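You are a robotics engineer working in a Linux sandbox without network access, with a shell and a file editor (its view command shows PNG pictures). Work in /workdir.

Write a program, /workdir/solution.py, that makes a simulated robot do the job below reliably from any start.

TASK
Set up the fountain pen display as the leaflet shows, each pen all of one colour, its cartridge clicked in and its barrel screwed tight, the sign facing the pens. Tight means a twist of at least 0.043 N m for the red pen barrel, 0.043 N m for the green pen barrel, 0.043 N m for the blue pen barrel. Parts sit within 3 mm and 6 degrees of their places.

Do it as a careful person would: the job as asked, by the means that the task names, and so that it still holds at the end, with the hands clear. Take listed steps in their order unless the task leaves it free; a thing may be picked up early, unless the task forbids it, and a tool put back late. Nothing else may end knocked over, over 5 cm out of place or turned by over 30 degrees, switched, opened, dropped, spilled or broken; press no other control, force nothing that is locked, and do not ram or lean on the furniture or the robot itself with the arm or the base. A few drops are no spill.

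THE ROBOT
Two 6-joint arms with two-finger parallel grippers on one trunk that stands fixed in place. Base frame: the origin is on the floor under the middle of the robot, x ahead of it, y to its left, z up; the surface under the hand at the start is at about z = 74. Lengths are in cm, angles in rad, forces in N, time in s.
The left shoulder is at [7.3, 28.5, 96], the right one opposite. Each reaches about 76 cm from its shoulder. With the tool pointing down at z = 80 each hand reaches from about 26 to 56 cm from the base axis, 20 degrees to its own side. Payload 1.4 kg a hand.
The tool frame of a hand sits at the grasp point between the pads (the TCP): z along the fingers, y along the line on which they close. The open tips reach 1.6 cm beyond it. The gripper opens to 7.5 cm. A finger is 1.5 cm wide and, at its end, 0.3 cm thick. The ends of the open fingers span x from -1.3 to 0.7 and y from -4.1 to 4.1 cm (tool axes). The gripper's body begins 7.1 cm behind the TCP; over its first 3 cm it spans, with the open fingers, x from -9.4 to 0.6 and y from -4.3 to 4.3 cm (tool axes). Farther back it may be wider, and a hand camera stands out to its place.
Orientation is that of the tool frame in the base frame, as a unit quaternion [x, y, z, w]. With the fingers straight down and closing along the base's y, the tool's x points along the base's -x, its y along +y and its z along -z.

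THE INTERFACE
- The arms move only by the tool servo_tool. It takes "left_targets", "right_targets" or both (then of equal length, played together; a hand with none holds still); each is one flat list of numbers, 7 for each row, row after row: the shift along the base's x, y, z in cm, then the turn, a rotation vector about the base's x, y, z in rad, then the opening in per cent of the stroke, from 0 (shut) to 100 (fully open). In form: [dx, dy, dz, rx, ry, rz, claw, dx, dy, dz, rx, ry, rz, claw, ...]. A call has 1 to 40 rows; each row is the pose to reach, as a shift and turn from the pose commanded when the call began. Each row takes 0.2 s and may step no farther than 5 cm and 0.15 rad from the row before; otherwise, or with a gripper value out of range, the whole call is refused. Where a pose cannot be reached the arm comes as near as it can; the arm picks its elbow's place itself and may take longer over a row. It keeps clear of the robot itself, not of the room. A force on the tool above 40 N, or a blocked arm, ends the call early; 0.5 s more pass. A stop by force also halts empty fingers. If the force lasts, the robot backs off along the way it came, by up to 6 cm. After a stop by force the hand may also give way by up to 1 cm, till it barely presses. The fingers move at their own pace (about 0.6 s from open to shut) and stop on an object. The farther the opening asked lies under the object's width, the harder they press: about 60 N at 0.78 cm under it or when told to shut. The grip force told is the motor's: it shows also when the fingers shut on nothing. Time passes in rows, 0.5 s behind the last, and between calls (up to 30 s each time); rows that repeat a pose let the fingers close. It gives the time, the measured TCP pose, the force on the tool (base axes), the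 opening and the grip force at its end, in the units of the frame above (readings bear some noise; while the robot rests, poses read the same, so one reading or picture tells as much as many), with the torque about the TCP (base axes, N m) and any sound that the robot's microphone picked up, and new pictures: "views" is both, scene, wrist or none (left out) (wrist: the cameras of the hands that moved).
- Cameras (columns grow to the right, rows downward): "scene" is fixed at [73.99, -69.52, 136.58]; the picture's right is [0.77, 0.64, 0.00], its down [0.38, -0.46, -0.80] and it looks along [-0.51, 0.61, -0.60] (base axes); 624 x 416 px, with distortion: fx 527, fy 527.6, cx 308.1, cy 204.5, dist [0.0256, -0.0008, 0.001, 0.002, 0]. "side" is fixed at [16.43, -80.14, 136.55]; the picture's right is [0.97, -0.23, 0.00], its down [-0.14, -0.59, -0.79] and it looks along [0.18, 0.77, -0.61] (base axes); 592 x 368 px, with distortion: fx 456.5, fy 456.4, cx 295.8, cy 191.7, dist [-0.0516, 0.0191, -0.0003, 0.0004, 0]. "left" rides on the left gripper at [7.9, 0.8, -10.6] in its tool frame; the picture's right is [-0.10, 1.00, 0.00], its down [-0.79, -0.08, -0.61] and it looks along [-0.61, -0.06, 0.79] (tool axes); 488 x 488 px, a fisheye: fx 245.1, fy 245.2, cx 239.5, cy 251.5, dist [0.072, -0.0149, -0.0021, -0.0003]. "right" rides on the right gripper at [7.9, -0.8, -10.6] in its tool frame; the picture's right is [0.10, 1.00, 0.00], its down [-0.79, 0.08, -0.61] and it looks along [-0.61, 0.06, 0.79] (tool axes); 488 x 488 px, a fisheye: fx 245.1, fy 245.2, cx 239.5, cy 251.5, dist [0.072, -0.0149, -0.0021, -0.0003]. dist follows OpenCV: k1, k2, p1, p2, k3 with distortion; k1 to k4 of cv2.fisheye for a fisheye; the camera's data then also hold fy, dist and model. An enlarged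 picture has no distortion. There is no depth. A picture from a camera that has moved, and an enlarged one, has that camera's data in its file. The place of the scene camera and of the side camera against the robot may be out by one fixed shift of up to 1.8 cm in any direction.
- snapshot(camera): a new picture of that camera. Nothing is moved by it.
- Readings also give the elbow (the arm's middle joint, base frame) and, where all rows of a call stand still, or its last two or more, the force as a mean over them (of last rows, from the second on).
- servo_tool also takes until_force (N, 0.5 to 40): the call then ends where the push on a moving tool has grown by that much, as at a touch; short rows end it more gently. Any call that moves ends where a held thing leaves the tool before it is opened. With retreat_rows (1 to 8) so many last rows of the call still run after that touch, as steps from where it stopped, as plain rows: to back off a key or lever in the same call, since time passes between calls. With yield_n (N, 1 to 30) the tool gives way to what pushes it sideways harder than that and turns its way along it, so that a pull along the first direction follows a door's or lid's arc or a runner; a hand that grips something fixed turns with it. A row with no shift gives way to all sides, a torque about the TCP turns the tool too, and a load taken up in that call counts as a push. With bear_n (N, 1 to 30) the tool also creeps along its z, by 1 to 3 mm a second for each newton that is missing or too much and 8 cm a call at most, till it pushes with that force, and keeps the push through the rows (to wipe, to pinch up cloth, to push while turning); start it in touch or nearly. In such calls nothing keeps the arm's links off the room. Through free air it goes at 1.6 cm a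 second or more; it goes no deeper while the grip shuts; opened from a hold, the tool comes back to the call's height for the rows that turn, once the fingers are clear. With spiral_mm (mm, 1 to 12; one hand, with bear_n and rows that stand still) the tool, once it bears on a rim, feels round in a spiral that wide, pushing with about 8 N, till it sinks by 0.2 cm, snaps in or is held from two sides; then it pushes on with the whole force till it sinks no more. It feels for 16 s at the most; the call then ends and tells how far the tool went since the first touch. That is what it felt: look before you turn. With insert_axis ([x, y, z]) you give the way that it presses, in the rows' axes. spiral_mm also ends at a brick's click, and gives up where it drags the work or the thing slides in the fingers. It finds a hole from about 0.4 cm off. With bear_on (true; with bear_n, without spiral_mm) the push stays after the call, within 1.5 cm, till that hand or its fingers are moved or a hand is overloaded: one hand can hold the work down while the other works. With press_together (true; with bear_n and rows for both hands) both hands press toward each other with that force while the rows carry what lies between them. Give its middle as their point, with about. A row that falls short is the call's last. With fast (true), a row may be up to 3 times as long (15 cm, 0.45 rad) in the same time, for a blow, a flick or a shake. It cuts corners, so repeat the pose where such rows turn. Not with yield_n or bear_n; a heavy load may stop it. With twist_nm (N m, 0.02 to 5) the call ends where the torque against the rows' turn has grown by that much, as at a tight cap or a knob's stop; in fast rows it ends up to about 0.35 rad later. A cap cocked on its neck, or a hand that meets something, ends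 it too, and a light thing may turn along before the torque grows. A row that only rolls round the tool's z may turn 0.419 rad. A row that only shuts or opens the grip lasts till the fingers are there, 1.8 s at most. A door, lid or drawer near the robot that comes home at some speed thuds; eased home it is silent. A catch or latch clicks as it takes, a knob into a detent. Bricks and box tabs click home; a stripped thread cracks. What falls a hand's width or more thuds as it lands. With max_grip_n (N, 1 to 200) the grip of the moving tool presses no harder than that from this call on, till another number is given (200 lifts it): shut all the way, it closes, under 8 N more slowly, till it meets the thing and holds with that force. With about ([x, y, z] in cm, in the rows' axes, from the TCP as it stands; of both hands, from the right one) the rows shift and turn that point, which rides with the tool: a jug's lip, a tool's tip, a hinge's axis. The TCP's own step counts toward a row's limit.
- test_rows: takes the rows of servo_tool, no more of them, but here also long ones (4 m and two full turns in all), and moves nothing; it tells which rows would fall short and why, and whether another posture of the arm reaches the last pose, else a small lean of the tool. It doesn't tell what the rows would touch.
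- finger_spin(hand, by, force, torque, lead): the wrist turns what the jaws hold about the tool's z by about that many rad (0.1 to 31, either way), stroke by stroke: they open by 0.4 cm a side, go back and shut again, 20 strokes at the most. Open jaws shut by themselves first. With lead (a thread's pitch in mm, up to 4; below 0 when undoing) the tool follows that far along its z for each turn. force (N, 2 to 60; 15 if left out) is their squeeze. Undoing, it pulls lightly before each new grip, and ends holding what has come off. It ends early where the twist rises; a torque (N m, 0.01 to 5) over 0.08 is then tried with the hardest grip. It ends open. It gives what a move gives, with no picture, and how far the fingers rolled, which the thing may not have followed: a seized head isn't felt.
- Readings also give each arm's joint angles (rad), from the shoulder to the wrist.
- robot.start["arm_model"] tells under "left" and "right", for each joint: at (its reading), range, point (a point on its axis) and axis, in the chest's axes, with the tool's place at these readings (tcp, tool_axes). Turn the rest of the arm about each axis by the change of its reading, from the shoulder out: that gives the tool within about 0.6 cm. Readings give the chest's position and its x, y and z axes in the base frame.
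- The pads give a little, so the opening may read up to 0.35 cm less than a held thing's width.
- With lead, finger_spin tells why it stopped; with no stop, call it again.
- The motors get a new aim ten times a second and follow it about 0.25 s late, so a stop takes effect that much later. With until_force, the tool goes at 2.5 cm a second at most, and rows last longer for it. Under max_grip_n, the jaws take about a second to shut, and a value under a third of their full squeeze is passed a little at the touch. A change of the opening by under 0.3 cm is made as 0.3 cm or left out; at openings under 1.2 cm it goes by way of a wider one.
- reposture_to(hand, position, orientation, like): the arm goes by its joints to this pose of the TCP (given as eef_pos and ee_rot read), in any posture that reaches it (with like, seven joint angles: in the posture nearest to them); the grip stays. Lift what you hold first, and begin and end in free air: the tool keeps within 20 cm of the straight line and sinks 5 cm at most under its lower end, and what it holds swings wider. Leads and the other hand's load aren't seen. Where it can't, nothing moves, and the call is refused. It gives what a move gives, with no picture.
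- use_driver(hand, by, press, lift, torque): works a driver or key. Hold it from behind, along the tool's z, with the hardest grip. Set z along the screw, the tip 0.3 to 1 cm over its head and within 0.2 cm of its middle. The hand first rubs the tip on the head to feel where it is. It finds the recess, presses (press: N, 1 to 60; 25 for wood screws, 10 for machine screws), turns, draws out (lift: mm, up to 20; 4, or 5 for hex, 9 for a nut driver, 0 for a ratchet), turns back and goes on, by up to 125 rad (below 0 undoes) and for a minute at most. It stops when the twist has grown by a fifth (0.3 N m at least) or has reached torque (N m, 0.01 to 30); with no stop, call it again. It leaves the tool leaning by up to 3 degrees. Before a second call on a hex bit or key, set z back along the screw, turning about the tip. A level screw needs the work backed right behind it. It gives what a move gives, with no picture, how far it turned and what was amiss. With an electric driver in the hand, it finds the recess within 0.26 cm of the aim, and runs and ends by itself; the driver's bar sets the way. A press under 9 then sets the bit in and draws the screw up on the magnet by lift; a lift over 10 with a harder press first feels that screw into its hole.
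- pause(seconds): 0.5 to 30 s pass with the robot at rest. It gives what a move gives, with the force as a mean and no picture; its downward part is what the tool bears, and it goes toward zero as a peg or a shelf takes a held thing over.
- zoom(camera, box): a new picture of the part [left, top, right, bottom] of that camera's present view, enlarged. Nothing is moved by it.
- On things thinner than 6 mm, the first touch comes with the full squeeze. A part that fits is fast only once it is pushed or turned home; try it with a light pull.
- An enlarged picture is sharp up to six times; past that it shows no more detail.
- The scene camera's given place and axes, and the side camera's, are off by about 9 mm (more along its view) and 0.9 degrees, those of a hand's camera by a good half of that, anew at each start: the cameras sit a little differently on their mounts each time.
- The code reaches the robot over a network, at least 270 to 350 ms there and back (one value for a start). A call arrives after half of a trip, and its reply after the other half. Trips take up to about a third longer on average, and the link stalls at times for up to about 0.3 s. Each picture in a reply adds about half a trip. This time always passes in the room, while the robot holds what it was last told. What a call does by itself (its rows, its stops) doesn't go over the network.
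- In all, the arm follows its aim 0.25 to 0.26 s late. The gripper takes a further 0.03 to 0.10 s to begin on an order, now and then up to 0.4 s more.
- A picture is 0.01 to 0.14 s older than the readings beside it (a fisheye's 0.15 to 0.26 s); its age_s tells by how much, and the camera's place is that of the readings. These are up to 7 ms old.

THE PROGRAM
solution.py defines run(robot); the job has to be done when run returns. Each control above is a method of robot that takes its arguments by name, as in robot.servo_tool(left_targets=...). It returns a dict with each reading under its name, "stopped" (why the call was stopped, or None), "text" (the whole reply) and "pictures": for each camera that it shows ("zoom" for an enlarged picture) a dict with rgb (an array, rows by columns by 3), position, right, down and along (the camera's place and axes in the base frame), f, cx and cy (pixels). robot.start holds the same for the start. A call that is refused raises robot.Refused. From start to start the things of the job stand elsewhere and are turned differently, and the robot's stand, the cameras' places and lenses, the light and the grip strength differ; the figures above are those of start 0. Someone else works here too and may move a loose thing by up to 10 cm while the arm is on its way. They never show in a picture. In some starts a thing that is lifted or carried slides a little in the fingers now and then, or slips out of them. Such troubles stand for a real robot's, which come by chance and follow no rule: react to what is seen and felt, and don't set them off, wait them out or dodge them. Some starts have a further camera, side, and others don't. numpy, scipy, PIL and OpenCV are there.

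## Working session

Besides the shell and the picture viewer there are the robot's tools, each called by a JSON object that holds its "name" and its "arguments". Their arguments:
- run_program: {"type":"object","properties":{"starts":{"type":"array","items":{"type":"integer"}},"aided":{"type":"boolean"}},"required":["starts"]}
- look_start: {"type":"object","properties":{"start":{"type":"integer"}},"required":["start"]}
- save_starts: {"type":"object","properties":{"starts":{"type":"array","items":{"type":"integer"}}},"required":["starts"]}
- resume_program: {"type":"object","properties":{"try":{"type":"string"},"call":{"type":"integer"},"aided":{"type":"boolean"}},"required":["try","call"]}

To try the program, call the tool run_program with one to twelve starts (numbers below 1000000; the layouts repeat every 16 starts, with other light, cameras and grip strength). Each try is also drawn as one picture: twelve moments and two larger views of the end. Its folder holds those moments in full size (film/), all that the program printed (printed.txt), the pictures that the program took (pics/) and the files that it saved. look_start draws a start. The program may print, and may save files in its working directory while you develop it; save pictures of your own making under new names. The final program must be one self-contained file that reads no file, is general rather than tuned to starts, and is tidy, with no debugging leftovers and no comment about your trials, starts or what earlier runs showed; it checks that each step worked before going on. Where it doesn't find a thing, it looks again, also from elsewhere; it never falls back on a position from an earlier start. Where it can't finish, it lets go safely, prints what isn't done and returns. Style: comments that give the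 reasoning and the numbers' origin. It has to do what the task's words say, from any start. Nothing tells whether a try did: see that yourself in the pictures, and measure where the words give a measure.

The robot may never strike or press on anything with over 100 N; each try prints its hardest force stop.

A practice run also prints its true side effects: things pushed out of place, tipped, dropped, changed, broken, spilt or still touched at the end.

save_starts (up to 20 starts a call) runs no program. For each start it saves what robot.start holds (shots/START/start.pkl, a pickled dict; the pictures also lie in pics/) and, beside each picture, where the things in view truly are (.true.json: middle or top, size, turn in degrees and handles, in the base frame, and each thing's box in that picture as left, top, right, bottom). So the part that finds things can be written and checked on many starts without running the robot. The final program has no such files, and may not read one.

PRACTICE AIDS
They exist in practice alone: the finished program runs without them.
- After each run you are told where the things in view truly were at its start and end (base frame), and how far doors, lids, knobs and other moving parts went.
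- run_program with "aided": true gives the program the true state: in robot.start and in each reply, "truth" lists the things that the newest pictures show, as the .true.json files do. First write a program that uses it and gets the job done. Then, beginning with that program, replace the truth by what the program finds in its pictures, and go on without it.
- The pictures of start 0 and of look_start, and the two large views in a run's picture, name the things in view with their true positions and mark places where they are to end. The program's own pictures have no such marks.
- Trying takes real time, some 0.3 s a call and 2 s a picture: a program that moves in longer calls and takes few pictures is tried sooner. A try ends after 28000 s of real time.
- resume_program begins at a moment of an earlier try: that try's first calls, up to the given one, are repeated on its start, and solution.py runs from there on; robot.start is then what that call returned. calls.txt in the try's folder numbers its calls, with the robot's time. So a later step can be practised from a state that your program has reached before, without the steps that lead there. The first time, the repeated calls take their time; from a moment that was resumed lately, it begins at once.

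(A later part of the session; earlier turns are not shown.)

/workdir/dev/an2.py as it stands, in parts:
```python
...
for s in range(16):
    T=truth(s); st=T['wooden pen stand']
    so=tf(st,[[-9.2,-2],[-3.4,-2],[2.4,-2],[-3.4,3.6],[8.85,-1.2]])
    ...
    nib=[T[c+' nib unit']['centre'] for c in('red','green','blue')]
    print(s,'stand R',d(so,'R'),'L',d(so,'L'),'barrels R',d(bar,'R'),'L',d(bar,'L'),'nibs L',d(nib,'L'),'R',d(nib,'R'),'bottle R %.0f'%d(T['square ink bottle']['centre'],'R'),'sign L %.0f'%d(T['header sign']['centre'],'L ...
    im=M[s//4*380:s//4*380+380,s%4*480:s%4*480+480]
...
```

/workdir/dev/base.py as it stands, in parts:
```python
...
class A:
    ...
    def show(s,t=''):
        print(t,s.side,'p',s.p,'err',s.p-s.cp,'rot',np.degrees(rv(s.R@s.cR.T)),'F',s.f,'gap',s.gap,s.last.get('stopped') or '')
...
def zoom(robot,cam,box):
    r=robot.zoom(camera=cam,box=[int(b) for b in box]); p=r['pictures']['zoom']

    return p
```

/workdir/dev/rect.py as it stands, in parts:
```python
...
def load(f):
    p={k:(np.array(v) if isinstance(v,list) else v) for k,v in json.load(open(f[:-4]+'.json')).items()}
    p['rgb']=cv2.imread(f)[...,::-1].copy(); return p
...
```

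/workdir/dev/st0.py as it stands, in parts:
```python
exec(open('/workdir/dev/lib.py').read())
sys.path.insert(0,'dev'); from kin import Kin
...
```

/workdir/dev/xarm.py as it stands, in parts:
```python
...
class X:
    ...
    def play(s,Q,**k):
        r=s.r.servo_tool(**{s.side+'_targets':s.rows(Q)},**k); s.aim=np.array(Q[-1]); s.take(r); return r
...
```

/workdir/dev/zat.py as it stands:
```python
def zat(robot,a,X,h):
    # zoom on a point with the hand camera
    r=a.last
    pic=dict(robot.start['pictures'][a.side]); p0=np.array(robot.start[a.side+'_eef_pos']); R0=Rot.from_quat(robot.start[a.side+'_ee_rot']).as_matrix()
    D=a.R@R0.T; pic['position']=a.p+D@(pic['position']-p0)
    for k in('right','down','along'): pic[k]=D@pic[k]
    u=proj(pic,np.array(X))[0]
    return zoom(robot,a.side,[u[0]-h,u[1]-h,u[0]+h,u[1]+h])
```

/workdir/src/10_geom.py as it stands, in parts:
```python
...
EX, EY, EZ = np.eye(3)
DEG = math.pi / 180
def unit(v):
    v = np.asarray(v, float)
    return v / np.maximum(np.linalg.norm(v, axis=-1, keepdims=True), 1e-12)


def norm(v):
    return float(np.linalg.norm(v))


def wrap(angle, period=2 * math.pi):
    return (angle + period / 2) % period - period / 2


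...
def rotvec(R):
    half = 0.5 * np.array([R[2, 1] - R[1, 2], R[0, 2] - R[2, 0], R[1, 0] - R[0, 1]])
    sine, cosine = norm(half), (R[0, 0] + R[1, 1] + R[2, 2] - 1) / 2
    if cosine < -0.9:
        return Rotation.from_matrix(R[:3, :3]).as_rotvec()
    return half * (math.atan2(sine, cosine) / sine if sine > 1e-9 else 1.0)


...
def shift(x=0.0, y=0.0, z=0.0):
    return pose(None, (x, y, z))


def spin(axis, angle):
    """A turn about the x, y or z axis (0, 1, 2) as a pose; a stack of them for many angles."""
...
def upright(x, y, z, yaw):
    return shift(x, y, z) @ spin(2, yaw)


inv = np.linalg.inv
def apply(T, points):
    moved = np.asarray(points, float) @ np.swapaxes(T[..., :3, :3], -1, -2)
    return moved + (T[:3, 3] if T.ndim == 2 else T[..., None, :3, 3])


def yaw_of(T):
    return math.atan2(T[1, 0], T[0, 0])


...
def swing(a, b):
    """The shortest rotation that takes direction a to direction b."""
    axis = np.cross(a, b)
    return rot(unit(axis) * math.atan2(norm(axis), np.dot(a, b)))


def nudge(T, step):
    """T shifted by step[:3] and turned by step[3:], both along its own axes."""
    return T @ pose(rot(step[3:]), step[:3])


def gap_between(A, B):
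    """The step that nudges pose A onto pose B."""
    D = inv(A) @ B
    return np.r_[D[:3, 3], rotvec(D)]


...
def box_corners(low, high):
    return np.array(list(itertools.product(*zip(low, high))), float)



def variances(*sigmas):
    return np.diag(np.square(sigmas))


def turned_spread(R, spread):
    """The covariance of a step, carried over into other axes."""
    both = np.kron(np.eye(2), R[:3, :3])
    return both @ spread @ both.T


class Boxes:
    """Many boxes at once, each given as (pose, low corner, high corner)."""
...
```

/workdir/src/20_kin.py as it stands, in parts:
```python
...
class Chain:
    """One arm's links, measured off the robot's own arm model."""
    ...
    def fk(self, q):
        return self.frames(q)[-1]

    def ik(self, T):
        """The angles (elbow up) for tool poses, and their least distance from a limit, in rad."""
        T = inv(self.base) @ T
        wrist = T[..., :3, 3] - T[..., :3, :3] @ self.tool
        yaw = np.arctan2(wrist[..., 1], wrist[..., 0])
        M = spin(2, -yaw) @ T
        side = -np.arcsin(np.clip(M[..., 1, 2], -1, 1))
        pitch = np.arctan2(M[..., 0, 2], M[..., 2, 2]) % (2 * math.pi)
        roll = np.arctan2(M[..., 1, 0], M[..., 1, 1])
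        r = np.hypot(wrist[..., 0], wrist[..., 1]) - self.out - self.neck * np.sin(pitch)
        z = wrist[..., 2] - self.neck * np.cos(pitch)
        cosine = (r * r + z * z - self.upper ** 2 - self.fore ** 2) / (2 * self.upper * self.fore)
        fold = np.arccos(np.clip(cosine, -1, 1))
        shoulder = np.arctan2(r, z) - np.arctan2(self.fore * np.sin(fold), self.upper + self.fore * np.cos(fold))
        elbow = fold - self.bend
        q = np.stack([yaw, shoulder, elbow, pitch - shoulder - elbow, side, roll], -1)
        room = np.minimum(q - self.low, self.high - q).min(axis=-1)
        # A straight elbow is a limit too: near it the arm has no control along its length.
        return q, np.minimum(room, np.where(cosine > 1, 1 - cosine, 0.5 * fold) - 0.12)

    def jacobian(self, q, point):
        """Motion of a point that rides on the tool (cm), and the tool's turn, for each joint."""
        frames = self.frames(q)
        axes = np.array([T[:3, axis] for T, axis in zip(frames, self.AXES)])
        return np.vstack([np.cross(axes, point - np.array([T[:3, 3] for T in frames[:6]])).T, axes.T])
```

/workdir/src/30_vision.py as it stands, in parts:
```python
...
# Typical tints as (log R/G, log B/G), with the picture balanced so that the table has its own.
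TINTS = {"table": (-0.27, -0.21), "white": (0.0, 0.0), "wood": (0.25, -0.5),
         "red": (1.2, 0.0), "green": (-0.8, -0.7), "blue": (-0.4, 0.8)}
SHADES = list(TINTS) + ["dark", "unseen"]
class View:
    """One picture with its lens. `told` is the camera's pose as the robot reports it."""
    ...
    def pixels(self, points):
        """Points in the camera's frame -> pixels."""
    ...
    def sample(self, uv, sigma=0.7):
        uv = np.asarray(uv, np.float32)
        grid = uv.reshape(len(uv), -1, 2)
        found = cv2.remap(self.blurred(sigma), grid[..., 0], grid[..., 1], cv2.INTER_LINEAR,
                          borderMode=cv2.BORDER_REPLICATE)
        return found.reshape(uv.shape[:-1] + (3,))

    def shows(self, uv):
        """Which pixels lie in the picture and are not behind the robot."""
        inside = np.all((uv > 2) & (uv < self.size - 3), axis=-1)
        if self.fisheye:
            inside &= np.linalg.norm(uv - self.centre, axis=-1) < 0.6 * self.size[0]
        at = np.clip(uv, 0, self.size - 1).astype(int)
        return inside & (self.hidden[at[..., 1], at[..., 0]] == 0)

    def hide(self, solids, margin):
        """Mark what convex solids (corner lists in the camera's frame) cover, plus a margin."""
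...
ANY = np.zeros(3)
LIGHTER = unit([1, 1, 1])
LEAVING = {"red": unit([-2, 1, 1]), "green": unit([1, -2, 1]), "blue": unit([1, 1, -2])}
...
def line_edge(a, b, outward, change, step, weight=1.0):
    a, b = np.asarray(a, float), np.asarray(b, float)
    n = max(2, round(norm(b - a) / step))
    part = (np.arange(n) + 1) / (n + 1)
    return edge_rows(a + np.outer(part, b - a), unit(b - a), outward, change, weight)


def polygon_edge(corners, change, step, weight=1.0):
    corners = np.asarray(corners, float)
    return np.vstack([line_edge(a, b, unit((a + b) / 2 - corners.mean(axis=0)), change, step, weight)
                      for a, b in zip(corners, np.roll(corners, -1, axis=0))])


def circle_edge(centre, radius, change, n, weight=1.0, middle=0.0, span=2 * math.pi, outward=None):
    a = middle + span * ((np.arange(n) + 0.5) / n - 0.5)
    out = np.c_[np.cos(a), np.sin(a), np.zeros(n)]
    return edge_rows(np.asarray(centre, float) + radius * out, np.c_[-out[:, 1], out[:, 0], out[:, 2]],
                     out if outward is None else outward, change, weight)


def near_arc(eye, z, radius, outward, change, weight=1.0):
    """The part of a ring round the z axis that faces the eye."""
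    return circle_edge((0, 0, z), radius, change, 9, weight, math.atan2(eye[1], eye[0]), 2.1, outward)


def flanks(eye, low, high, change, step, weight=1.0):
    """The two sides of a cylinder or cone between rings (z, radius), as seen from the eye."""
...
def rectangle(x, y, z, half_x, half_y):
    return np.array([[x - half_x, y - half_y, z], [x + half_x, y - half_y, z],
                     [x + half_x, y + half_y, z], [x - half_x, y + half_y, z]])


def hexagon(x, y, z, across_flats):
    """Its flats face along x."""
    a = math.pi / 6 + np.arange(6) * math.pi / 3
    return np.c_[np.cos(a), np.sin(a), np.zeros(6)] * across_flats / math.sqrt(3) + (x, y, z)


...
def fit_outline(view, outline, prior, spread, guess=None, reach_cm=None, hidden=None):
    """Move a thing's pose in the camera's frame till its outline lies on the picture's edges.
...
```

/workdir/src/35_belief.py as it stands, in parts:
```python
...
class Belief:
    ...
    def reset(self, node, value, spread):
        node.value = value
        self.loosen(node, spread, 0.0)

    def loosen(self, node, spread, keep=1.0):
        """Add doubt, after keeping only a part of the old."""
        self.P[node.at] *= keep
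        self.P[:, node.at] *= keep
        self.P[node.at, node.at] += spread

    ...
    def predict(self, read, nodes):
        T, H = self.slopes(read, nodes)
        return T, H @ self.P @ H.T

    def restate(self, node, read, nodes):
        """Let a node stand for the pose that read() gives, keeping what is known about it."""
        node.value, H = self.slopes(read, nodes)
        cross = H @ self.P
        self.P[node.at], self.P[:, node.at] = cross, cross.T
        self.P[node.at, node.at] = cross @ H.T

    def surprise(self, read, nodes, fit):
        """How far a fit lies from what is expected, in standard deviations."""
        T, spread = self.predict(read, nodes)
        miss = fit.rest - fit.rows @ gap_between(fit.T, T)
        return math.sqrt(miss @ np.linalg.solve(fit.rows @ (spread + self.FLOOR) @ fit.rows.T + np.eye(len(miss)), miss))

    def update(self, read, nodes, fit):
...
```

View /workdir/dev/a.png

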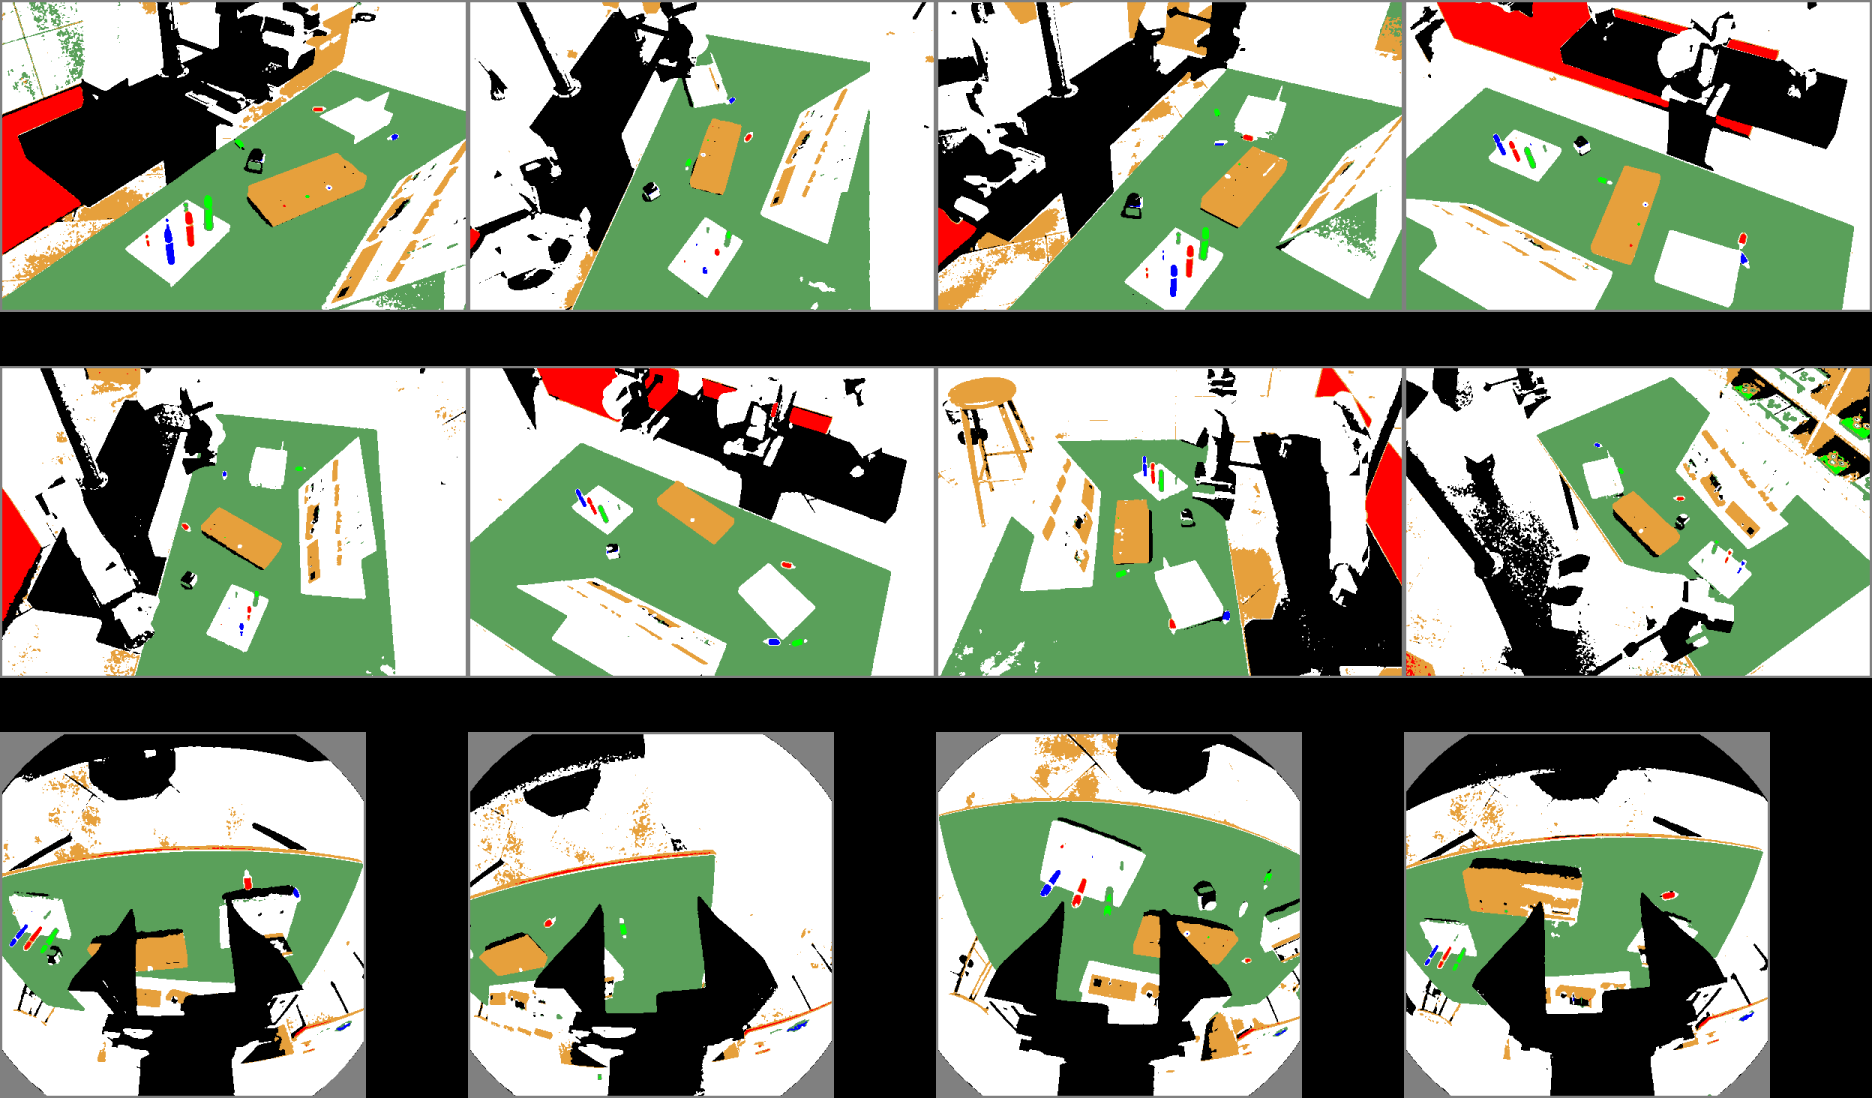

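```bash
cd /workdir && python3 - <<'E'
s=open('src/30_vision.py').read()
s=s.replace('''"wood": (0.25, -0.5),
         "red": (1.2, 0.0), "green": (-0.8, -0.7), "blue": (-0.4, 0.8)}''','''"wood": (0.2, -0.42),
         "red": (0.8, 0.0), "green": (-0.68, -0.56), "blue": (-0.35, 0.55)}''')
open('src/30_vision.py','w').write(s)
E
cat > src/40_things.py <<'E'


# ----------------------------------------------------------------------------------------------
# The things. Their sizes are measured off enlarged pictures. Each has its z up when it stands
# as it should, the boxes that it fills, its outline, and the patches by which it is searched for.
# ----------------------------------------------------------------------------------------------

TABLE = 74.0
COLOURS = ("red", "green", "blue")
HERE = np.eye(4)


class Thing:
    plane = 0.0      # height over the table at which its patches show
    patches = []     # (shade, weight, (x from, x to, y from, y to)) in a view from above
    halves = 2       # 1 if a half turn leaves it looking the same
    grain = 0.4      # cm for a pixel of that view
    loose = True

    def __init__(self, name):
        self.name, self.node, self.parent, self.known = name, None, None, False

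    def pose(self):
        return self.node.value if self.parent is None else self.parent.pose() @ self.node.value

    def nodes(self):
        return [self.node] + ([] if self.parent is None else self.parent.nodes())

    def placed_boxes(self):
        T = self.pose()
        return [(T @ local, low, high) for local, low, high in self.boxes]

    def corners(self):
        return np.vstack([apply(T, box_corners(low, high)) for T, low, high in self.placed_boxes()])

    def middle(self):
        return self.corners().mean(axis=0)

    def outline(self, eye):
        return self.edges

    def resting(self, x, y, yaw):
        """Its pose on the table, when its patches lie at this place."""
        return upright(x, y, TABLE - self.boxes[0][1][2], yaw)

    def doubt(self, T, shift_cm, yaw):
        """The covariance of its pose while it rests on the table."""
        return variances(shift_cm, shift_cm, 0.02, 0.0015, 0.0015, yaw)


def spot(shade, half_x, half_y, rim):
    """Patches for a rectangle of one shade, with other shades around it."""
    ratio = half_x * half_y / ((half_x + rim) * (half_y + rim) - half_x * half_y)
    return [(shade, 1 + 0.6 * ratio, (-half_x, half_x, -half_y, half_y)),
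            (shade, -0.6 * (1 + ratio), (-half_x - rim, half_x + rim, -half_y - rim, half_y + rim))]


class Stand(Thing):
    """Its frame lies in the middle of its top; the pens stand toward -y."""

    SOCKETS = {"red": (-9.2, -2.0), "green": (-3.4, -2.0), "blue": (2.4, -2.0)}
    SLOT, RECESS = (-3.4, 3.6), (8.85, -1.2)
    boxes = [(HERE, (-12.5, -5, -4), (12.5, 5, 0))]
    plane, patches = 3.5, spot("wood", 12.5, 5, 2.5)
    edges = np.vstack(
        [polygon_edge(rectangle(0, 0, 0, 12.5, 5), ANY, 0.6, 0.6),
         polygon_edge(rectangle(*SLOT, 0, 7.05, 0.23), LIGHTER, 0.6),
         polygon_edge(rectangle(*RECESS, 0, 2.05, 2.05), ANY, 0.4, 0.6)]
        + [polygon_edge(hexagon(x, y, 0, 1.3), LIGHTER, 0.18) for x, y in SOCKETS.values()]
        + [circle_edge((x, y - 2, 0.01), 0.5, unit(to_wood), 12, 0.5) for (x, y), to_wood
           in zip(SOCKETS.values(), [(-0.3, 0.6, 0.1), (0.9, 0.1, 0.1), (0.75, 0.45, -0.5)])])


class NibHolder(Thing):
    """The block that the sign starts in."""

    SLOT = (0.0, 3.7)
    boxes = [(HERE, (-8.5, -6, -3.8), (8.5, 6, 0))]
    plane, patches, loose = 3.0, spot("white", 8.5, 6, 2.5), False
    edges = np.vstack([polygon_edge(rectangle(0, 0, 0, 8.5, 6), ANY, 0.5)]
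                      + [circle_edge((x, -2.5, 0), 0.75, LIGHTER, 20, 1.5) for x in (-5.2, 0, 5.2)])


class BarrelHolder(Thing):
    """The block that the cartridges (toward -y) and the barrels start in."""

    PLACES = (-5.2, 0.0, 5.2)
    boxes = [(HERE, (-8.5, -6, -2.6), (8.5, 6, 0))]
    plane, patches, loose = 2.2, spot("white", 8.5, 6, 2.5), False
    edges = polygon_edge(rectangle(0, 0, 0, 8.5, 6), ANY, 0.4)

    def outline(self, eye):
        posts = [flanks(eye - (x, 3, 0), (0.3, 0.8), (4.5, 0.8), ANY, 0.5, 0.3) + np.r_[x, 3, np.zeros(11)]
                 for x in self.PLACES]
        return np.vstack([self.edges] + posts)


class Leaflet(Thing):
    """A board on an easel, only ever in the way. Its frame lies in its lower edge."""

    BOARD = spin(0, -30 * DEG)
    boxes = [(BOARD, (-21, 0, 0), (21, 0.6, 30)), (HERE, (-16, 7, 0), (16, 19, 10))]
    patches = [("table", 1.0, (-20, 20, -1.6, 0)), ("table", -1.0, (-20, 20, 0, 2.4))]
    halves, loose = 0, False
    edges = polygon_edge(apply(BOARD, [(-21, 0, 0.2), (21, 0, 0.2), (21, 0, 30), (-21, 0, 30)]), ANY, 1.0)

    def resting(self, x, y, yaw):
        return upright(x, y, TABLE, yaw)


class Rod(Thing):
    """A slim part of one colour, with its frame at its lower end."""

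    grain = 0.2

    def __init__(self, colour):
        super().__init__(f"{colour} {self.kind}")
        self.colour, self.leaving = colour, LEAVING[colour]
        self.patches = spot(colour, (self.dyed[1] - self.dyed[0]) / 2, 0.85 * self.radius, 0.7)
        self.plane = 1.3 * self.radius

    def resting(self, x, y, yaw):
        return upright(x, y, TABLE + self.radius, yaw) @ spin(1, math.pi / 2) @ shift(z=-np.mean(self.dyed))

    def doubt(self, T, shift_cm, yaw):
        level = turned_spread(T.T, variances(shift_cm, shift_cm, 0.06, 0.015, 0.015, yaw))
        return level + variances(0, 0, 0, 0, 0, 0.3)


def post(radius, low, high):
    return HERE, (-radius, -radius, low), (radius, radius, high)


class Nib(Rod):
    """From its point up: nib and feed, the coloured hexagon, a steel collar, the threaded spigot."""

    kind, radius, length, dyed = "nib unit", 0.7, 5.8, (1.9, 4.6)
    FLATS, COLLAR, SPIGOT = 1.25, 4.9, 0.55
    boxes = [post(0.35, 0, 1.9), post(0.66, 1.9, 4.6), post(0.8, 4.6, COLLAR), post(SPIGOT, COLLAR, length)]

    def outline(self, eye):
        low, high = self.dyed
        ridges = hexagon(0, 0, 0, self.FLATS)
        facing = (ridges + np.roll(ridges, -1, axis=0)) / 2
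        shown = facing @ eye > (self.FLATS / 2) ** 2
        parts = [flanks(eye, (self.COLLAR, self.SPIGOT), (self.length, self.SPIGOT), ANY, 0.15, 0.7),
                 flanks(eye, (high, 0.8), (self.COLLAR, 0.8), ANY, 0.1, 0.5),
                 near_arc(eye, self.COLLAR, 0.8, EZ, ANY, 0.4), near_arc(eye, self.length, self.SPIGOT, EZ, ANY, 0.5)]
        for k, (ridge, after) in enumerate(zip(ridges, np.roll(ridges, -1, axis=0))):
            ends = ridge + (low + 0.2) * EZ, ridge + (high - 0.3) * EZ
            if shown[k] != shown[k - 1]:
                parts.append(line_edge(*ends, ridge, self.leaving, 0.13))
            elif shown[k]:
                parts.append(line_edge(*ends, ridge, ANY, 0.25, 0.25))
            if shown[k]:
                parts.append(line_edge(ridge + (low + 0.07) * EZ, after + (low + 0.07) * EZ, -EZ, self.leaving, 0.15))
        parts.append(near_arc(eye, high, 0.8 if eye[2] > high else 0.66, EZ, self.leaving))
        if eye[2] > self.length + 0.3 * math.hypot(eye[0], eye[1]):
            parts.append(circle_edge((0, 0, self.length), 0.37, LIGHTER, 16))
        return np.vstack(parts)


class Tube(Rod):
    """A round part: coloured, with a pale band."""

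    def outline(self, eye):
        r, (below, above) = self.radius, self.band
        parts = [flanks(eye, low, high, self.leaving, self.length / 28) for low, high in self.sides]
        parts += [near_arc(eye, below, r, EZ, self.leaving), near_arc(eye, above, r, -EZ, self.leaving),
                  near_arc(eye, *self.sides[0][0], -EZ, self.leaving)]
        z, top = self.sides[-1][1]
        if eye[2] > z:
            parts.append(near_arc(-eye, z, top, None, self.leaving, 0.5))
        return np.vstack(parts)


class Cartridge(Tube):
    kind, radius, length, dyed, band = "cartridge", 0.35, 3.8, (0, 3.8), (2.9, 3.2)
    sides = [((0.0, 0.35), (2.9, 0.35)), ((3.2, 0.35), (3.8, 0.35))]
    boxes = [post(radius, 0, length)]


class Barrel(Tube):
    kind, radius, length, dyed, band = "barrel", 0.8, 8.4, (0, 8.4), (5.8, 6.1)
    sides = [((0.0, 0.8), (5.8, 0.8)), ((6.1, 0.8), (7.0, 0.8)), ((7.0, 0.8), (8.2, 0.55))]
    boxes = [post(radius, 0, length)]


def box_edges(eye, low, high, step):
    """The edges of a box that show from the eye."""
    parts = []
    for axis in range(3):
        i, j = (axis + 1) % 3, (axis + 2) % 3
        for si, sj in itertools.product((-1, 1), repeat=2):
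            a = np.array(low, float)
            a[i], a[j] = (high if si > 0 else low)[i], (high if sj > 0 else low)[j]
            if si * (eye[i] - a[i]) > 0 or sj * (eye[j] - a[j]) > 0:
                b = a.copy()
                b[axis] = high[axis]
                parts.append(line_edge(a, b, unit(si * np.eye(3)[i] + sj * np.eye(3)[j]), ANY, step))
    return np.vstack(parts)


class Sign(Thing):
    """Its frame lies in its lower edge; the print faces -y."""

    LOW, HIGH = (-7, -0.2, 0), (7, 0.2, 7.5)
    boxes = [(HERE, LOW, HIGH)]

    def outline(self, eye):
        return box_edges(eye, self.LOW, self.HIGH, 0.35)


class Bottle(Thing):
    """Its frame lies in the middle of its base."""

    SHOULDER, CAP = 4.0, 1.3
    boxes = [post(2, 0, SHOULDER), post(CAP, SHOULDER, 5.6)]
    plane, patches, halves, grain = 3.0, spot("table", 2.2, 2.2, 3.0), 1, 0.25
    patches = [(shade, -weight, area) for shade, weight, area in patches] + [("dark", 0.6, (-2.2, 2.2, -2.2, 2.2))]

    def outline(self, eye):
        return np.vstack([box_edges(eye, (-2, -2, 0), (2, 2, self.SHOULDER), 0.3),
                          circle_edge((0, 0, 5.6), self.CAP, ANY, 20, 0.6)])
E
cat > src/50_arm.py <<'E'


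# ----------------------------------------------------------------------------------------------
# The hand's shape, in the tool frame.
# ----------------------------------------------------------------------------------------------

STROKE = 7.5
FRONT, TIP = 0.62, 1.6  # a finger's straight edge (toward the camera) and its end
FINGER_Z = [-5.5, -4.6, -3.3, -0.6, TIP]
FINGER_BACK = [-9.5, -9.5, -5.6, -2.7, -0.5]
FINGER_THICK = [2.4, 2.4, 2.2, 0.85, 0.3]


def finger_balls():
    """Balls (x, y, z, radius) that fill the +y finger of a shut hand."""
    balls, z = [], TIP - 0.15
    while z > -5.5:
        r = np.interp(z, FINGER_Z, FINGER_THICK) / 2
        back, front = np.interp(z, FINGER_Z, FINGER_BACK) + r, FRONT - r
        balls += [(x, r, z, r) for x in np.linspace(back, front, min(6, 2 + int((front - back) / (2.2 * r))))]
        z -= 1.9 * r
    return np.array(balls)


def fill(low, high, size):
    """Balls that cover a box, about `size` apart."""
    span = np.subtract(high, low)
    count = np.ceil(span / size).astype(int)
    cell = span / count
    return np.array([np.r_[low + cell * (np.array(k) + 0.5), 0.42 * norm(cell)] for k in np.ndindex(*count)])


FINGER = finger_balls()
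# Rails, motor, camera and its stick. The radii include 0.4 cm for the doubt in the hand's lean.
BODY = np.vstack([fill((-9.5, -4.4, -9.0), (FRONT, 4.4, -5.5), 3.5), [(-4.4, 0, z, 3.2) for z in (-11, -14, -17)],
                  [(8.9, 0, -11.8, 2.3)], [(x, 0, -11.9, 1.0) for x in (-0.5, 1.5, 3.5, 5.5)]]) + (0, 0, 0, 0.4)
# Balls on the joint frames of the upper arm, the forearm and the wrist with its side motor.
LIMBS = {1: [(0, 0, z, 4.6) for z in (6, 13, 20, 26.4)],
         2: [(-0.24 * z, 0, z, 4.2) for z in (5, 10, 15, 20, 24.5)],
         3: [(-4.0, 0, 3.5, 3.8), (-4.5, 0, 7.4, 3.8)]}


def hand_balls(gap):
    finger = FINGER + (0, gap / 2, 0, 0)
    return np.vstack([finger, finger * (1, -1, 1, 1), BODY])


def hand_hulls(gap):
    """Convex pieces of the hand, as corner lists: what it hides in a picture."""
    rings = [[(x, gap / 2 + y, z) for x in (back, FRONT) for y in (0, thick)]
             for z, back, thick in zip(FINGER_Z, FINGER_BACK, FINGER_THICK)]
    fingers = [np.array(a + b) * (1, side, 1) for a, b in zip(rings, rings[1:]) for side in (-1, 1)]
    return fingers + [box_corners((-9.5, -4.4, -9), (FRONT, 4.4, -5.5)), box_corners((-7.3, -3, -20), (-1.5, 3, -9))]


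def finger_edges(gap):
    """The fingers' outline as the hand's own camera sees it: they are darker than all else."""
    parts = []
    for side in (-1, 1):
        def at(x, y, z):
            return np.array([x, side * (gap / 2 + y), z])
        outer = [at(FRONT, 0.3, TIP - 0.1), at(FRONT, 0.85, -0.6), at(FRONT, 2.2, -3.3)]
        parts += [line_edge(a, b, side * EY, LIGHTER, 0.2) for a, b in zip(outer, outer[1:])]
        parts.append(line_edge(at(FRONT, 0.1, TIP), at(FRONT, 0.25, TIP), EZ, LIGHTER, 0.05, 2))
        parts.append(line_edge(at(-0.5, 0, TIP), at(-3.6, 0, -1.45), -side * EY, LIGHTER, 0.25))
    return np.vstack(parts)


# ----------------------------------------------------------------------------------------------
# An arm: moving it exactly in spite of soft joints, and knowing where its hand truly is.
# ----------------------------------------------------------------------------------------------


class Trouble(Exception):
    """A step did not go as planned; the job looks again and tries anew."""


class Arm:
    # Measured on the joints: stiffness (N m / rad), the lag by sliding friction, and the play
    # between motor and link (rad).
    STIFFNESS = np.array([80, 80, 80, 10, 10, 10.0])
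    FRICTION = np.array([4, 8, 5, 5, 6, 5]) * 1e-3
    PLAY = np.array([3, 0.5, 2.5, 2.5, 2, 0.5]) * 1e-3
    # What the readings miss beyond a fixed offset drifts with the posture, by about this much.
    DRIFT = np.array([2, 3, 3, 4, 3, 3]) * 1e-3

    def __init__(self, robot, side, belief):
        self.robot, self.name, self.belief = robot, side, belief
        self.chain = Chain(robot.start, side)
        self.lens = View(robot.start["pictures"][side])
        self.q = (np.array(robot.start["arm_model"][side]["at"])[Chain.JOINTS] - self.chain.zero) * self.chain.sign
        self.told_mount = inv(self.chain.fk(self.q)) @ self.lens.told
        self.offset = belief.add(np.zeros(6), variances(*[3.5 * DEG] * 6))
        self.drift = belief.add(np.zeros(6), variances(*self.DRIFT))
        self.mount = belief.add(self.told_mount, variances(0.3, 0.3, 0.3, 0.008, 0.008, 0.008))
        self.aim, self.sag, self.heading, self.slack = self.q.copy(), np.zeros(6), np.zeros(6), np.zeros(6)
        self.gap = self.opening = STROKE
        self.held, self.reply = None, robot.start

    # Where it is.

    def error(self):
        return self.offset.value + self.drift.value

    def angles(self):
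        return self.q + self.slack + self.error()

    def pose(self):
        return self.chain.fk(self.angles())

    def camera(self):
        return self.pose() @ self.mount.value

    def nodes(self):
        return [self.offset, self.drift]

    def camera_nodes(self):
        return self.nodes() + [self.mount]

    def solve(self, T):
        """The links' true angles for tool poses, and the room left to the motors' limits."""
        return self.chain.ik(T, self.error())

    def balls(self, angles, gap, load=None):
        """The centres and radii of the balls that fill the hand with its load, then the limbs."""
        frames = self.chain.frames(angles)
        groups = [(frames[6], hand_balls(gap) if load is None else np.vstack([load, hand_balls(gap)]))]
        groups += [(frames[k], np.array(LIMBS[k])) for k in (3, 2, 1)]
        return (np.concatenate([apply(T, b[:, :3]) for T, b in groups], axis=-2),
                np.concatenate([b[:, 3] for _, b in groups]))

    def hulls(self):
        centres, radii = self.balls(self.angles(), self.gap)
        cube = box_corners((-0.8,) * 3, (0.8,) * 3)
        count = 5 + sum(map(len, LIMBS.values()))
        return ([apply(self.pose(), corners) for corners in hand_hulls(self.gap)],
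                [c + r * cube for c, r in zip(centres[-count:], radii[-count:])])

    def read(self, reply):
        """The joint readings are noisy but the tool's place is not, so that place corrects them."""
        q = (np.array(reply[self.name + "_joint angles"])[Chain.JOINTS] - self.chain.zero) * self.chain.sign
        place = self.chain.fk(q)[:3, 3]
        J = self.chain.jacobian(q, place)[:3]
        self.q = q + J.T @ np.linalg.solve(J @ J.T + 25 * np.eye(3), reply[self.name + "_eef_pos"] - place)
        self.gap, self.reply = reply[self.name + "_finger_gap"], reply

    def note_picture(self, view):
        self.q = self.chain.ik(view.told @ inv(self.told_mount))[0]

    # Moving it.

    def send(self, aims, **options):
        """Play the motors' aims, one a row."""
        for first in range(0, len(aims), 40):
            chunk = np.array(aims[first:first + 40])
            start, rows = self.chain.fk(self.aim), []
            for T in self.chain.fk(chunk):
                rows += [*(T[:3, 3] - start[:3, 3]), *rotvec(T[:3, :3] @ start[:3, :3].T), 100 * self.opening / STROKE]
            before = self.q
            self.read(self.robot.servo_tool(**{self.name + "_targets": [float(v) for v in rows]}, **options))
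            self.aim = chunk[-1]
            self.age(np.abs(self.q - before).max())
            if self.reply["stopped"] or "short by" in self.reply["text"]:
                self.aim = self.q + self.sag
                raise Trouble(f"the {self.name} arm did not get there: {self.reply['stopped'] or 'no room'}")

    def age(self, moved):
        keep = math.exp(-moved / 0.8 - (0.02 if moved > 0.003 else 0.001))
        self.drift.value = self.drift.value * keep
        self.belief.loosen(self.drift, variances(*self.DRIFT) * (1 - keep ** 2), keep)
        if self.held is not None:
            self.belief.loosen(self.held.node, variances(0.005, 0.002, 0.005, 0.0005, 0.001, 0.0005))

    def follow(self, path, push=0.0, free=True):
        """Take the links along a path of true angles, one point a row.

        Each motor is aimed ahead by its friction and play. `push` is a further aim (for each row
        or for all) that makes the hand press. Only a free move tells how the arm sags.
        """
        last, aims = self.angles(), []
        push = np.broadcast_to(push, (len(path), 6))
        for angles, extra in zip(path, push):
            step = angles - last
            self.heading = np.where(np.abs(step) > 4e-4, np.sign(step), self.heading)
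            self.slack = np.where(np.abs(step) > 4e-4, -self.heading * self.PLAY, self.slack)
            aims.append(angles - self.error() - self.slack + self.heading * self.FRICTION + self.sag + extra)
            last = angles
        travelled = np.abs(np.diff(np.vstack([self.angles(), path]), axis=0)).sum(axis=0)
        self.send(self.spaced(aims))
        if free:
            self.sag += np.where(travelled > 0.012, 0.7 * np.clip(last - self.angles(), -0.03, 0.03), 0)

    def spaced(self, aims):
        """Put in rows wherever a step would pass the servo's limit of 5 cm and 0.15 rad."""
        out = [self.aim]
        for aim in aims:
            step, last = np.abs(gap_between(self.chain.fk(out[-1]), self.chain.fk(aim))), out[-1]
            n = 1 + int(max(norm(step[:3]) / 4.2, norm(step[3:]) / 0.125))
            out += [last + (aim - last) * k / n for k in range(1, n + 1)]
        return out[1:]

    def sweep(self, a, b):
        """A path by the joints that starts and ends gently, so that the servo cuts no corner."""
        length = np.linalg.norm(np.diff(self.chain.fk(np.linspace(a, b, 8))[:, :3, 3], axis=0), axis=1).sum()
        n = 2 + int(max(length / 2.8, np.abs(b - a).max() / 0.1))
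        part = np.arange(1, n + 1) / n
        return a + np.outer(0.5 * part + 0.25 * (1 - np.cos(math.pi * part)), b - a)

    def line(self, goal, start=None, step=0.6):
        """A straight path of the tool, `step` cm a row."""
        start = self.pose() if start is None else start
        way = gap_between(start, goal)
        n = 1 + int(max(norm(way[:3]), 12 * norm(way[3:])) / step)
        path, room = self.solve(np.array([nudge(start, way * k / n) for k in range(1, n + 1)]))
        if room.min() < -0.05:
            raise Trouble(f"the {self.name} arm cannot reach along its way")
        return path

    def move(self, goal, step=0.6, free=True):
        self.follow(self.line(goal, step=step), free=free)

    def come_down(self, goal, back):
        """Arrive at a pose from `back` (a shift) before it, with every joint sliding as it stops.

        A joint that has stuck jumps by some millimetres at the hand when it breaks loose, but
        one that slides stops within half a millimetre of where it did before. So a joint that
        would hardly move on the way in is first drawn back a little.
        """
        start = shift(*back) @ goal
        path = self.line(goal, start, 0.4)
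        first = self.solve(start)[0]
        way = path[-1] - first
        swerve = np.where(way < -0.003, 1, -1) * np.maximum(0.014 - np.abs(way), 0)
        fade = np.clip(1 - np.arange(1, len(path) + 1) / max(1, len(path) - 1), 0, 1)
        lead = self.line(start, step=0.9)
        lead[-1] += swerve
        self.follow(np.vstack([lead, lead[-1:], path + np.outer(fade, swerve)]))

    def bend_for(self, force, point, angles=None):
        """The further aim with which the springy joints press with a force at a point."""
        J = self.chain.jacobian(self.angles() if angles is None else angles, point)
        return J[:3].T @ force / 100 / self.STIFFNESS

    def grip(self, opening, force=200):
        self.opening = float(np.clip(opening, 0, STROKE))
        self.send([self.aim] * (2 if opening > 0 else 4), max_grip_n=force)
E
python3 - <<'E'
s=open('/workdir/src/20_kin.py').read()
s=s.replace('''    def ik(self, T):
        """The angles (elbow up) for tool poses, and their least distance from a limit, in rad."""''','''    def ik(self, T, error=0.0):
        """The angles (elbow up) for tool poses, and their least distance from a limit, in rad.

        The limits hold for the motors, whose angles are less than the links' by `error`.
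        """''')
s=s.replace("room = np.minimum(q - self.low, self.high - q).min(axis=-1)","room = np.minimum(q - error - self.low, self.high - q + error).min(axis=-1)")
s=s.replace("""        return q, np.minimum(room, np.where(cosine > 1, 1 - cosine, 0.5 * fold) - 0.12)""","""        straight = np.minimum(fold, (q - error)[..., 2] + self.bend)
        return q, np.minimum(room, np.where(cosine > 1, 1 - cosine, 0.5 * straight) - 0.12)""")
open('/workdir/src/20_kin.py','w').write(s)
E
cat > src/60_world.py <<'E'


# ----------------------------------------------------------------------------------------------
# The world as the robot believes it to be, and looking at it.
# ----------------------------------------------------------------------------------------------


class FixedCamera:
    def __init__(self, robot, name, belief):
        self.name, self.lens = name, View(robot.start["pictures"][name])
        self.mount = belief.add(self.lens.told, variances(0.9, 0.9, 1.2, 0.014, 0.014, 0.014))

    def camera(self):
        return self.mount.value

    def camera_nodes(self):
        return [self.mount]


class World:
    AREA = (14, 84, -62, 62)  # the part of the table that the arms can get at: x and y, from and to

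    def __init__(self, robot):
        self.robot, self.belief = robot, Belief()
        self.arms = [Arm(robot, side, self.belief) for side in ("left", "right")]
        self.fixed = [FixedCamera(robot, name, self.belief) for name in ("scene", "side")
                      if name in robot.start["pictures"]]
        self.stand, self.leaflet = Stand("stand"), Leaflet("leaflet")
        self.nib_holder, self.barrel_holder = NibHolder("nib holder"), BarrelHolder("barrel holder")
        self.sign, self.bottle = Sign("sign"), Bottle("bottle")
        self.nibs, self.cartridges, self.barrels = ({c: kind(c) for c in COLOURS} for kind in (Nib, Cartridge, Barrel))
        self.things = [self.stand, self.nib_holder, self.barrel_holder, self.leaflet, self.sign, self.bottle,
                       *self.nibs.values(), *self.cartridges.values(), *self.barrels.values()]
        for thing in self.things:
            thing.node = self.belief.add(HERE, np.eye(6))
        self.table_colour = {}
        for eye in self.arms + self.fixed:
            self.prepare(eye, eye.lens)
            self.table_colour[eye] = self.sample_table(eye, eye.lens)

    def other(self, arm):
        return self.arms[1 - self.arms.index(arm)]

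    def known(self, but=()):
        return [thing for thing in self.things if thing.known and thing not in but]

    def put(self, thing, parent, T, spread):
        """Take a thing to be at T in its parent's frame, whatever was believed before."""
        thing.parent, thing.known = parent, True
        self.belief.reset(thing.node, T, spread)

    def attach(self, thing, parent):
        """From now on a thing moves with this parent (None for the table)."""
        if parent is None:
            self.belief.restate(thing.node, thing.pose, thing.nodes())
        else:
            self.belief.restate(thing.node, lambda: inv(parent.pose()) @ thing.pose(), thing.nodes() + parent.nodes())
        thing.parent = parent

    def sample_table(self, eye, view):
        """The table's colour in a camera: the median of what is greenish where the table must be."""
        grid = np.array([(x, y, TABLE) for x in range(30, 64, 2) for y in range(-44, 45, 2)])
        uv = view.pixels(apply(inv(eye.camera()), grid))
        rgb = view.sample(uv[view.shows(uv)])
        greenish = rgb[(rgb[:, 1] > 1.12 * rgb[:, 0]) & (rgb[:, 1] > rgb[:, 2])]
        return np.median(greenish if len(greenish) > 20 else rgb, axis=0)

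    def prepare(self, eye, view):
        """Mark what the robot hides in a picture."""
        into = inv(eye.camera())
        for arm in self.arms:
            hand, limbs = arm.hulls()
            doubt = math.sqrt(np.trace(self.belief.predict(
                lambda: inv(eye.camera()) @ arm.pose(), eye.camera_nodes() + arm.nodes())[1][:3, :3]))
            view.hide([apply(into, corners) for corners in hand], 0.05 + min(doubt, 1.0))
            if arm is not eye:
                view.hide([apply(into, corners) for corners in limbs], min(doubt, 1.0))

    def picture(self, eye, points=None, margin=1.0):
        """A new picture, enlarged to show these points if any are given."""
        if points is None:
            view = View(self.robot.snapshot(camera=eye.name)["pictures"][eye.name])
        else:
            P, size = apply(inv(eye.camera()), points), eye.lens.size
            uv = np.clip(eye.lens.pixels(P), 0, size)
            span = np.ptp(uv, axis=0) + 2 * margin * eye.lens.f / np.linalg.norm(P, axis=1).mean()
            half = size * np.clip((span / size).max(), 1 / 6, 0.7) / 2
            middle = np.clip((uv.min(axis=0) + uv.max(axis=0)) / 2, half, size - half)
            box = [int(v) for v in np.r_[middle - half, middle + half]]
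            view = View(self.robot.zoom(camera=eye.name, box=box)["pictures"]["zoom"])
        if eye in self.arms:
            eye.note_picture(view)
        self.prepare(eye, view)
        return view

    def cover(self, thing, T):
        """A test of which points of a thing at T the other things hide."""
        boxes = [(inv(T) @ B, low, high) for other in self.known([thing]) for B, low, high in other.placed_boxes()
                 if other is not thing.parent or isinstance(thing, (Rod, Sign, Bottle))]
        boxes = [box for box in boxes if not (thing is self.barrel_holder and False)]
        return (lambda points, eye: Boxes(boxes).hide(points, eye, 0.04)) if boxes else None

    def fit(self, eye, view, thing, guess=None, extra=0.0, reach_cm=None):
        """Fit a thing where it is expected, with `extra` doubt in case it has moved."""
        T, spread = self.belief.predict(lambda: inv(eye.camera()) @ thing.pose(), eye.camera_nodes() + thing.nodes())
        return fit_outline(view, thing.outline, T, spread + Belief.FLOOR + extra, guess, reach_cm,
                           self.cover(thing, thing.pose()))

    def learn(self, eye, thing, fit):
        self.belief.update(lambda: inv(eye.camera()) @ thing.pose(), eye.camera_nodes() + thing.nodes(), fit)

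    def observe(self, eye, view, thing, least=0.55):
        """Learn from a picture where a thing is. True if it is seen, False if it should show and
        does not, None if too little of it could show."""
        fit = self.fit(eye, view, thing)
        if fit.seen < 14:
            return None
        if fit.agree < least:
            return False
        self.learn(eye, thing, fit)
        return True

    def see_fingers(self, arm, view):
        """The fingers in the hand's own picture tell how its camera is mounted."""
        def read():
            return inv(arm.mount.value)
        T, spread = self.belief.predict(read, [arm.mount])
        hidden, view.hidden = view.hidden, np.zeros_like(view.hidden)
        edges = finger_edges(arm.gap)
        fit = fit_outline(view, lambda eye: edges, T, spread + Belief.FLOOR)
        view.hidden = hidden
        if fit.agree > 0.6:
            self.belief.update(read, [arm.mount], fit)
        return fit

    def candidates(self, eye, view, thing, count):
        """The likeliest poses of a thing on the table, from its patches in a view from above."""
        x0, x1, y0, y1 = self.AREA
        x, y = np.meshgrid(np.arange(x0, x1, thing.grain), np.arange(y0, y1, thing.grain))
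        into = inv(eye.camera())
        uv = view.pixels(apply(into, np.stack([x, y, np.full(x.shape, TABLE + thing.plane)], -1)))
        hidden, view.hidden = view.hidden, view.hidden.copy()
        view.hide([apply(into @ T, box_corners(low, high)) for other in self.known([thing])
                   for T, low, high in other.placed_boxes()], 0.1)
        shades = view.shades(uv, self.table_colour[eye])
        view.hidden = hidden
        unseen = shades == SHADES.index("unseen")
        # A thing on the table has table around it; this rules out the floor and the room.
        near = cv2.blur((shades == SHADES.index("table")).astype(np.float32), (int(26 / thing.grain),) * 2)
        near /= np.maximum(cv2.blur((~unseen).astype(np.float32), (int(26 / thing.grain),) * 2), 0.05)
        layers = {shade: np.where(unseen, 0.6 if shade == "table" else 0.25, shades == SHADES.index(shade))
                  .astype(np.float32) for shade, _, _ in thing.patches}
        size = math.ceil(1.2 * np.abs([area for _, _, area in thing.patches]).max() / thing.grain) + 3
        u, v = np.meshgrid(*[np.arange(-size, size + 1) * thing.grain] * 2)
        best, best_yaw = np.full(x.shape, -9, np.float32), np.zeros(x.shape)
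        for yaw in thing.yaws:
            a, b = u * math.cos(yaw) + v * math.sin(yaw), v * math.cos(yaw) - u * math.sin(yaw)
            kernels = dict.fromkeys(layers, 0.0)
            for shade, weight, (a0, a1, b0, b1) in thing.patches:
                inside = (a >= a0) & (a <= a1) & (b >= b0) & (b <= b1)
                kernels[shade] = kernels[shade] + weight * inside / inside.sum()
            score = sum(cv2.filter2D(layers[shade], -1, kernel.astype(np.float32)) for shade, kernel in kernels.items())
            best_yaw[score > best] = yaw
            best = np.maximum(best, score)
        best[near < 0.25] = -9
        found = []
        while len(found) < count and best.max() > 0.33:
            k = np.unravel_index(best.argmax(), best.shape)
            found.append((x[k], y[k], best_yaw[k], float(best[k])))
            best[np.hypot(x - x[k], y - y[k]) < 0.45 * size * thing.grain] = -9
        return found

    def search(self, eye, view, thing, least=0.6, count=3):
        """Look for a thing anywhere on the table. Its best fit, or None."""
        camera = self.belief.predict(eye.camera, eye.camera_nodes())[1]
        into, fits = inv(eye.camera()), []
        for x, y, yaw, _ in self.candidates(eye, view, thing, count):
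            for turned in thing.turns:
                T = thing.resting(x, y, yaw + turned)
                carry = np.kron(np.eye(2), (into @ T)[:3, :3].T)
                carry[:3, 3:] = -carry[:3, :3] @ np.cross(np.eye(3), (into @ T)[:3, 3])
                spread = thing.doubt(T, 1.5, 0.2) + carry @ camera @ carry.T + Belief.FLOOR
                fits.append(fit_outline(view, thing.outline, into @ T, spread, None, thing.reach, self.cover(thing, T)))
        fits = [fit for fit in fits if fit.agree > least and fit.count > 20]
        return max(fits, key=lambda fit: fit.score, default=None)

    def locate(self, eye, view, thing, least=0.6):
        """Search for a thing and take it to be where it is found."""
        fit = self.search(eye, view, thing, least)
        if fit is None:
            return False
        read, nodes = lambda: inv(eye.camera()) @ thing.pose(), eye.camera_nodes() + thing.nodes()
        if not thing.known or thing.parent is not None or self.belief.surprise(read, nodes, fit) > 6:
            T = thing.settled(eye.camera() @ fit.T)
            self.put(thing, None, T, thing.doubt(T, 10, 0.5))
        self.learn(eye, thing, fit)
        return True
E
python3 - <<'E'
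s=open('/workdir/src/40_things.py').read()
s=s.replace('''    halves = 2       # 1 if a half turn leaves it looking the same
    grain = 0.4      # cm for a pixel of that view
''','''    grain = 0.5      # cm for a pixel of that view
    yaws = np.arange(0, 180, 7.5) * DEG  # how the patches may be turned there
    turns = (0, math.pi)                 # and the thing against them
    reach = 1.8      # cm by which its outline may then be off
''')
s=s.replace('''    def doubt(self, T, shift_cm, yaw):
        """The covariance''','''    def settled(self, T):
        """The pose on the table that is nearest to T."""
        return self.resting(T[0, 3], T[1, 3], yaw_of(T))

    def doubt(self, T, shift_cm, yaw):
        """The covariance''')
s=s.replace("    halves, loose = 0, False\n","    yaws, turns, loose = np.arange(-135, -44, 3) * DEG, (0,), False\n")
s=s.replace('''    grain = 0.2

''','''    grain, yaws, reach = 0.25, np.arange(0, 180, 15) * DEG, 0.5

''')
s=s.replace('''    def doubt(self, T, shift_cm, yaw):
        level =''','''    def settled(self, T):
        middle = apply(T, np.mean(self.dyed) * EZ)
        return pose(swing(T[:3, 2], unit(T[:3, 2] * (1, 1, 0))) @ T[:3, :3],
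                    (middle[0], middle[1], TABLE + self.radius)) @ shift(z=-np.mean(self.dyed))

    def doubt(self, T, shift_cm, yaw):
        level =''')
s=s.replace('''    plane, patches, halves, grain = 3.0, spot("table", 2.2, 2.2, 3.0), 1, 0.25
''','''    plane, patches, grain, reach = 3.0, spot("table", 2.2, 2.2, 3.0), 0.4, 0.9
    yaws, turns = (0,), np.arange(0, 90, 22.5) * DEG
''')
open('/workdir/src/40_things.py','w').write(s)
E
cat > dev/lib.py <<'E'
import glob,json,pickle,sys,os,time
for f in sorted(glob.glob('/workdir/src/[0-8]*.py')): exec(compile(open(f).read(),f,'exec'))
np.set_printoptions(precision=2,suppress=True,linewidth=170)
exec(open('/workdir/dev/draw.py').read())
def loadpic(f):
    p={k:(np.array(v) if isinstance(v,list) else v) for k,v in json.load(open(f[:-4]+'.json')).items()}
    p['rgb']=cv2.imread(f)[...,::-1].copy(); return p
def truth(s):
    T={}
    for f in glob.glob(f'/workdir/shots/{s%16}/pics/*.true.json'):
        for t in json.load(open(f))['things']: T[t['name']]=t
    return T
class Fake:
    def __init__(s,n): s.start=pickle.load(open(f'/workdir/shots/{n}/start.pkl','rb'))
E
cat > dev/draw.py <<'E'
def draw(view,items,sc=1.0,gamma=0.75,text=None):
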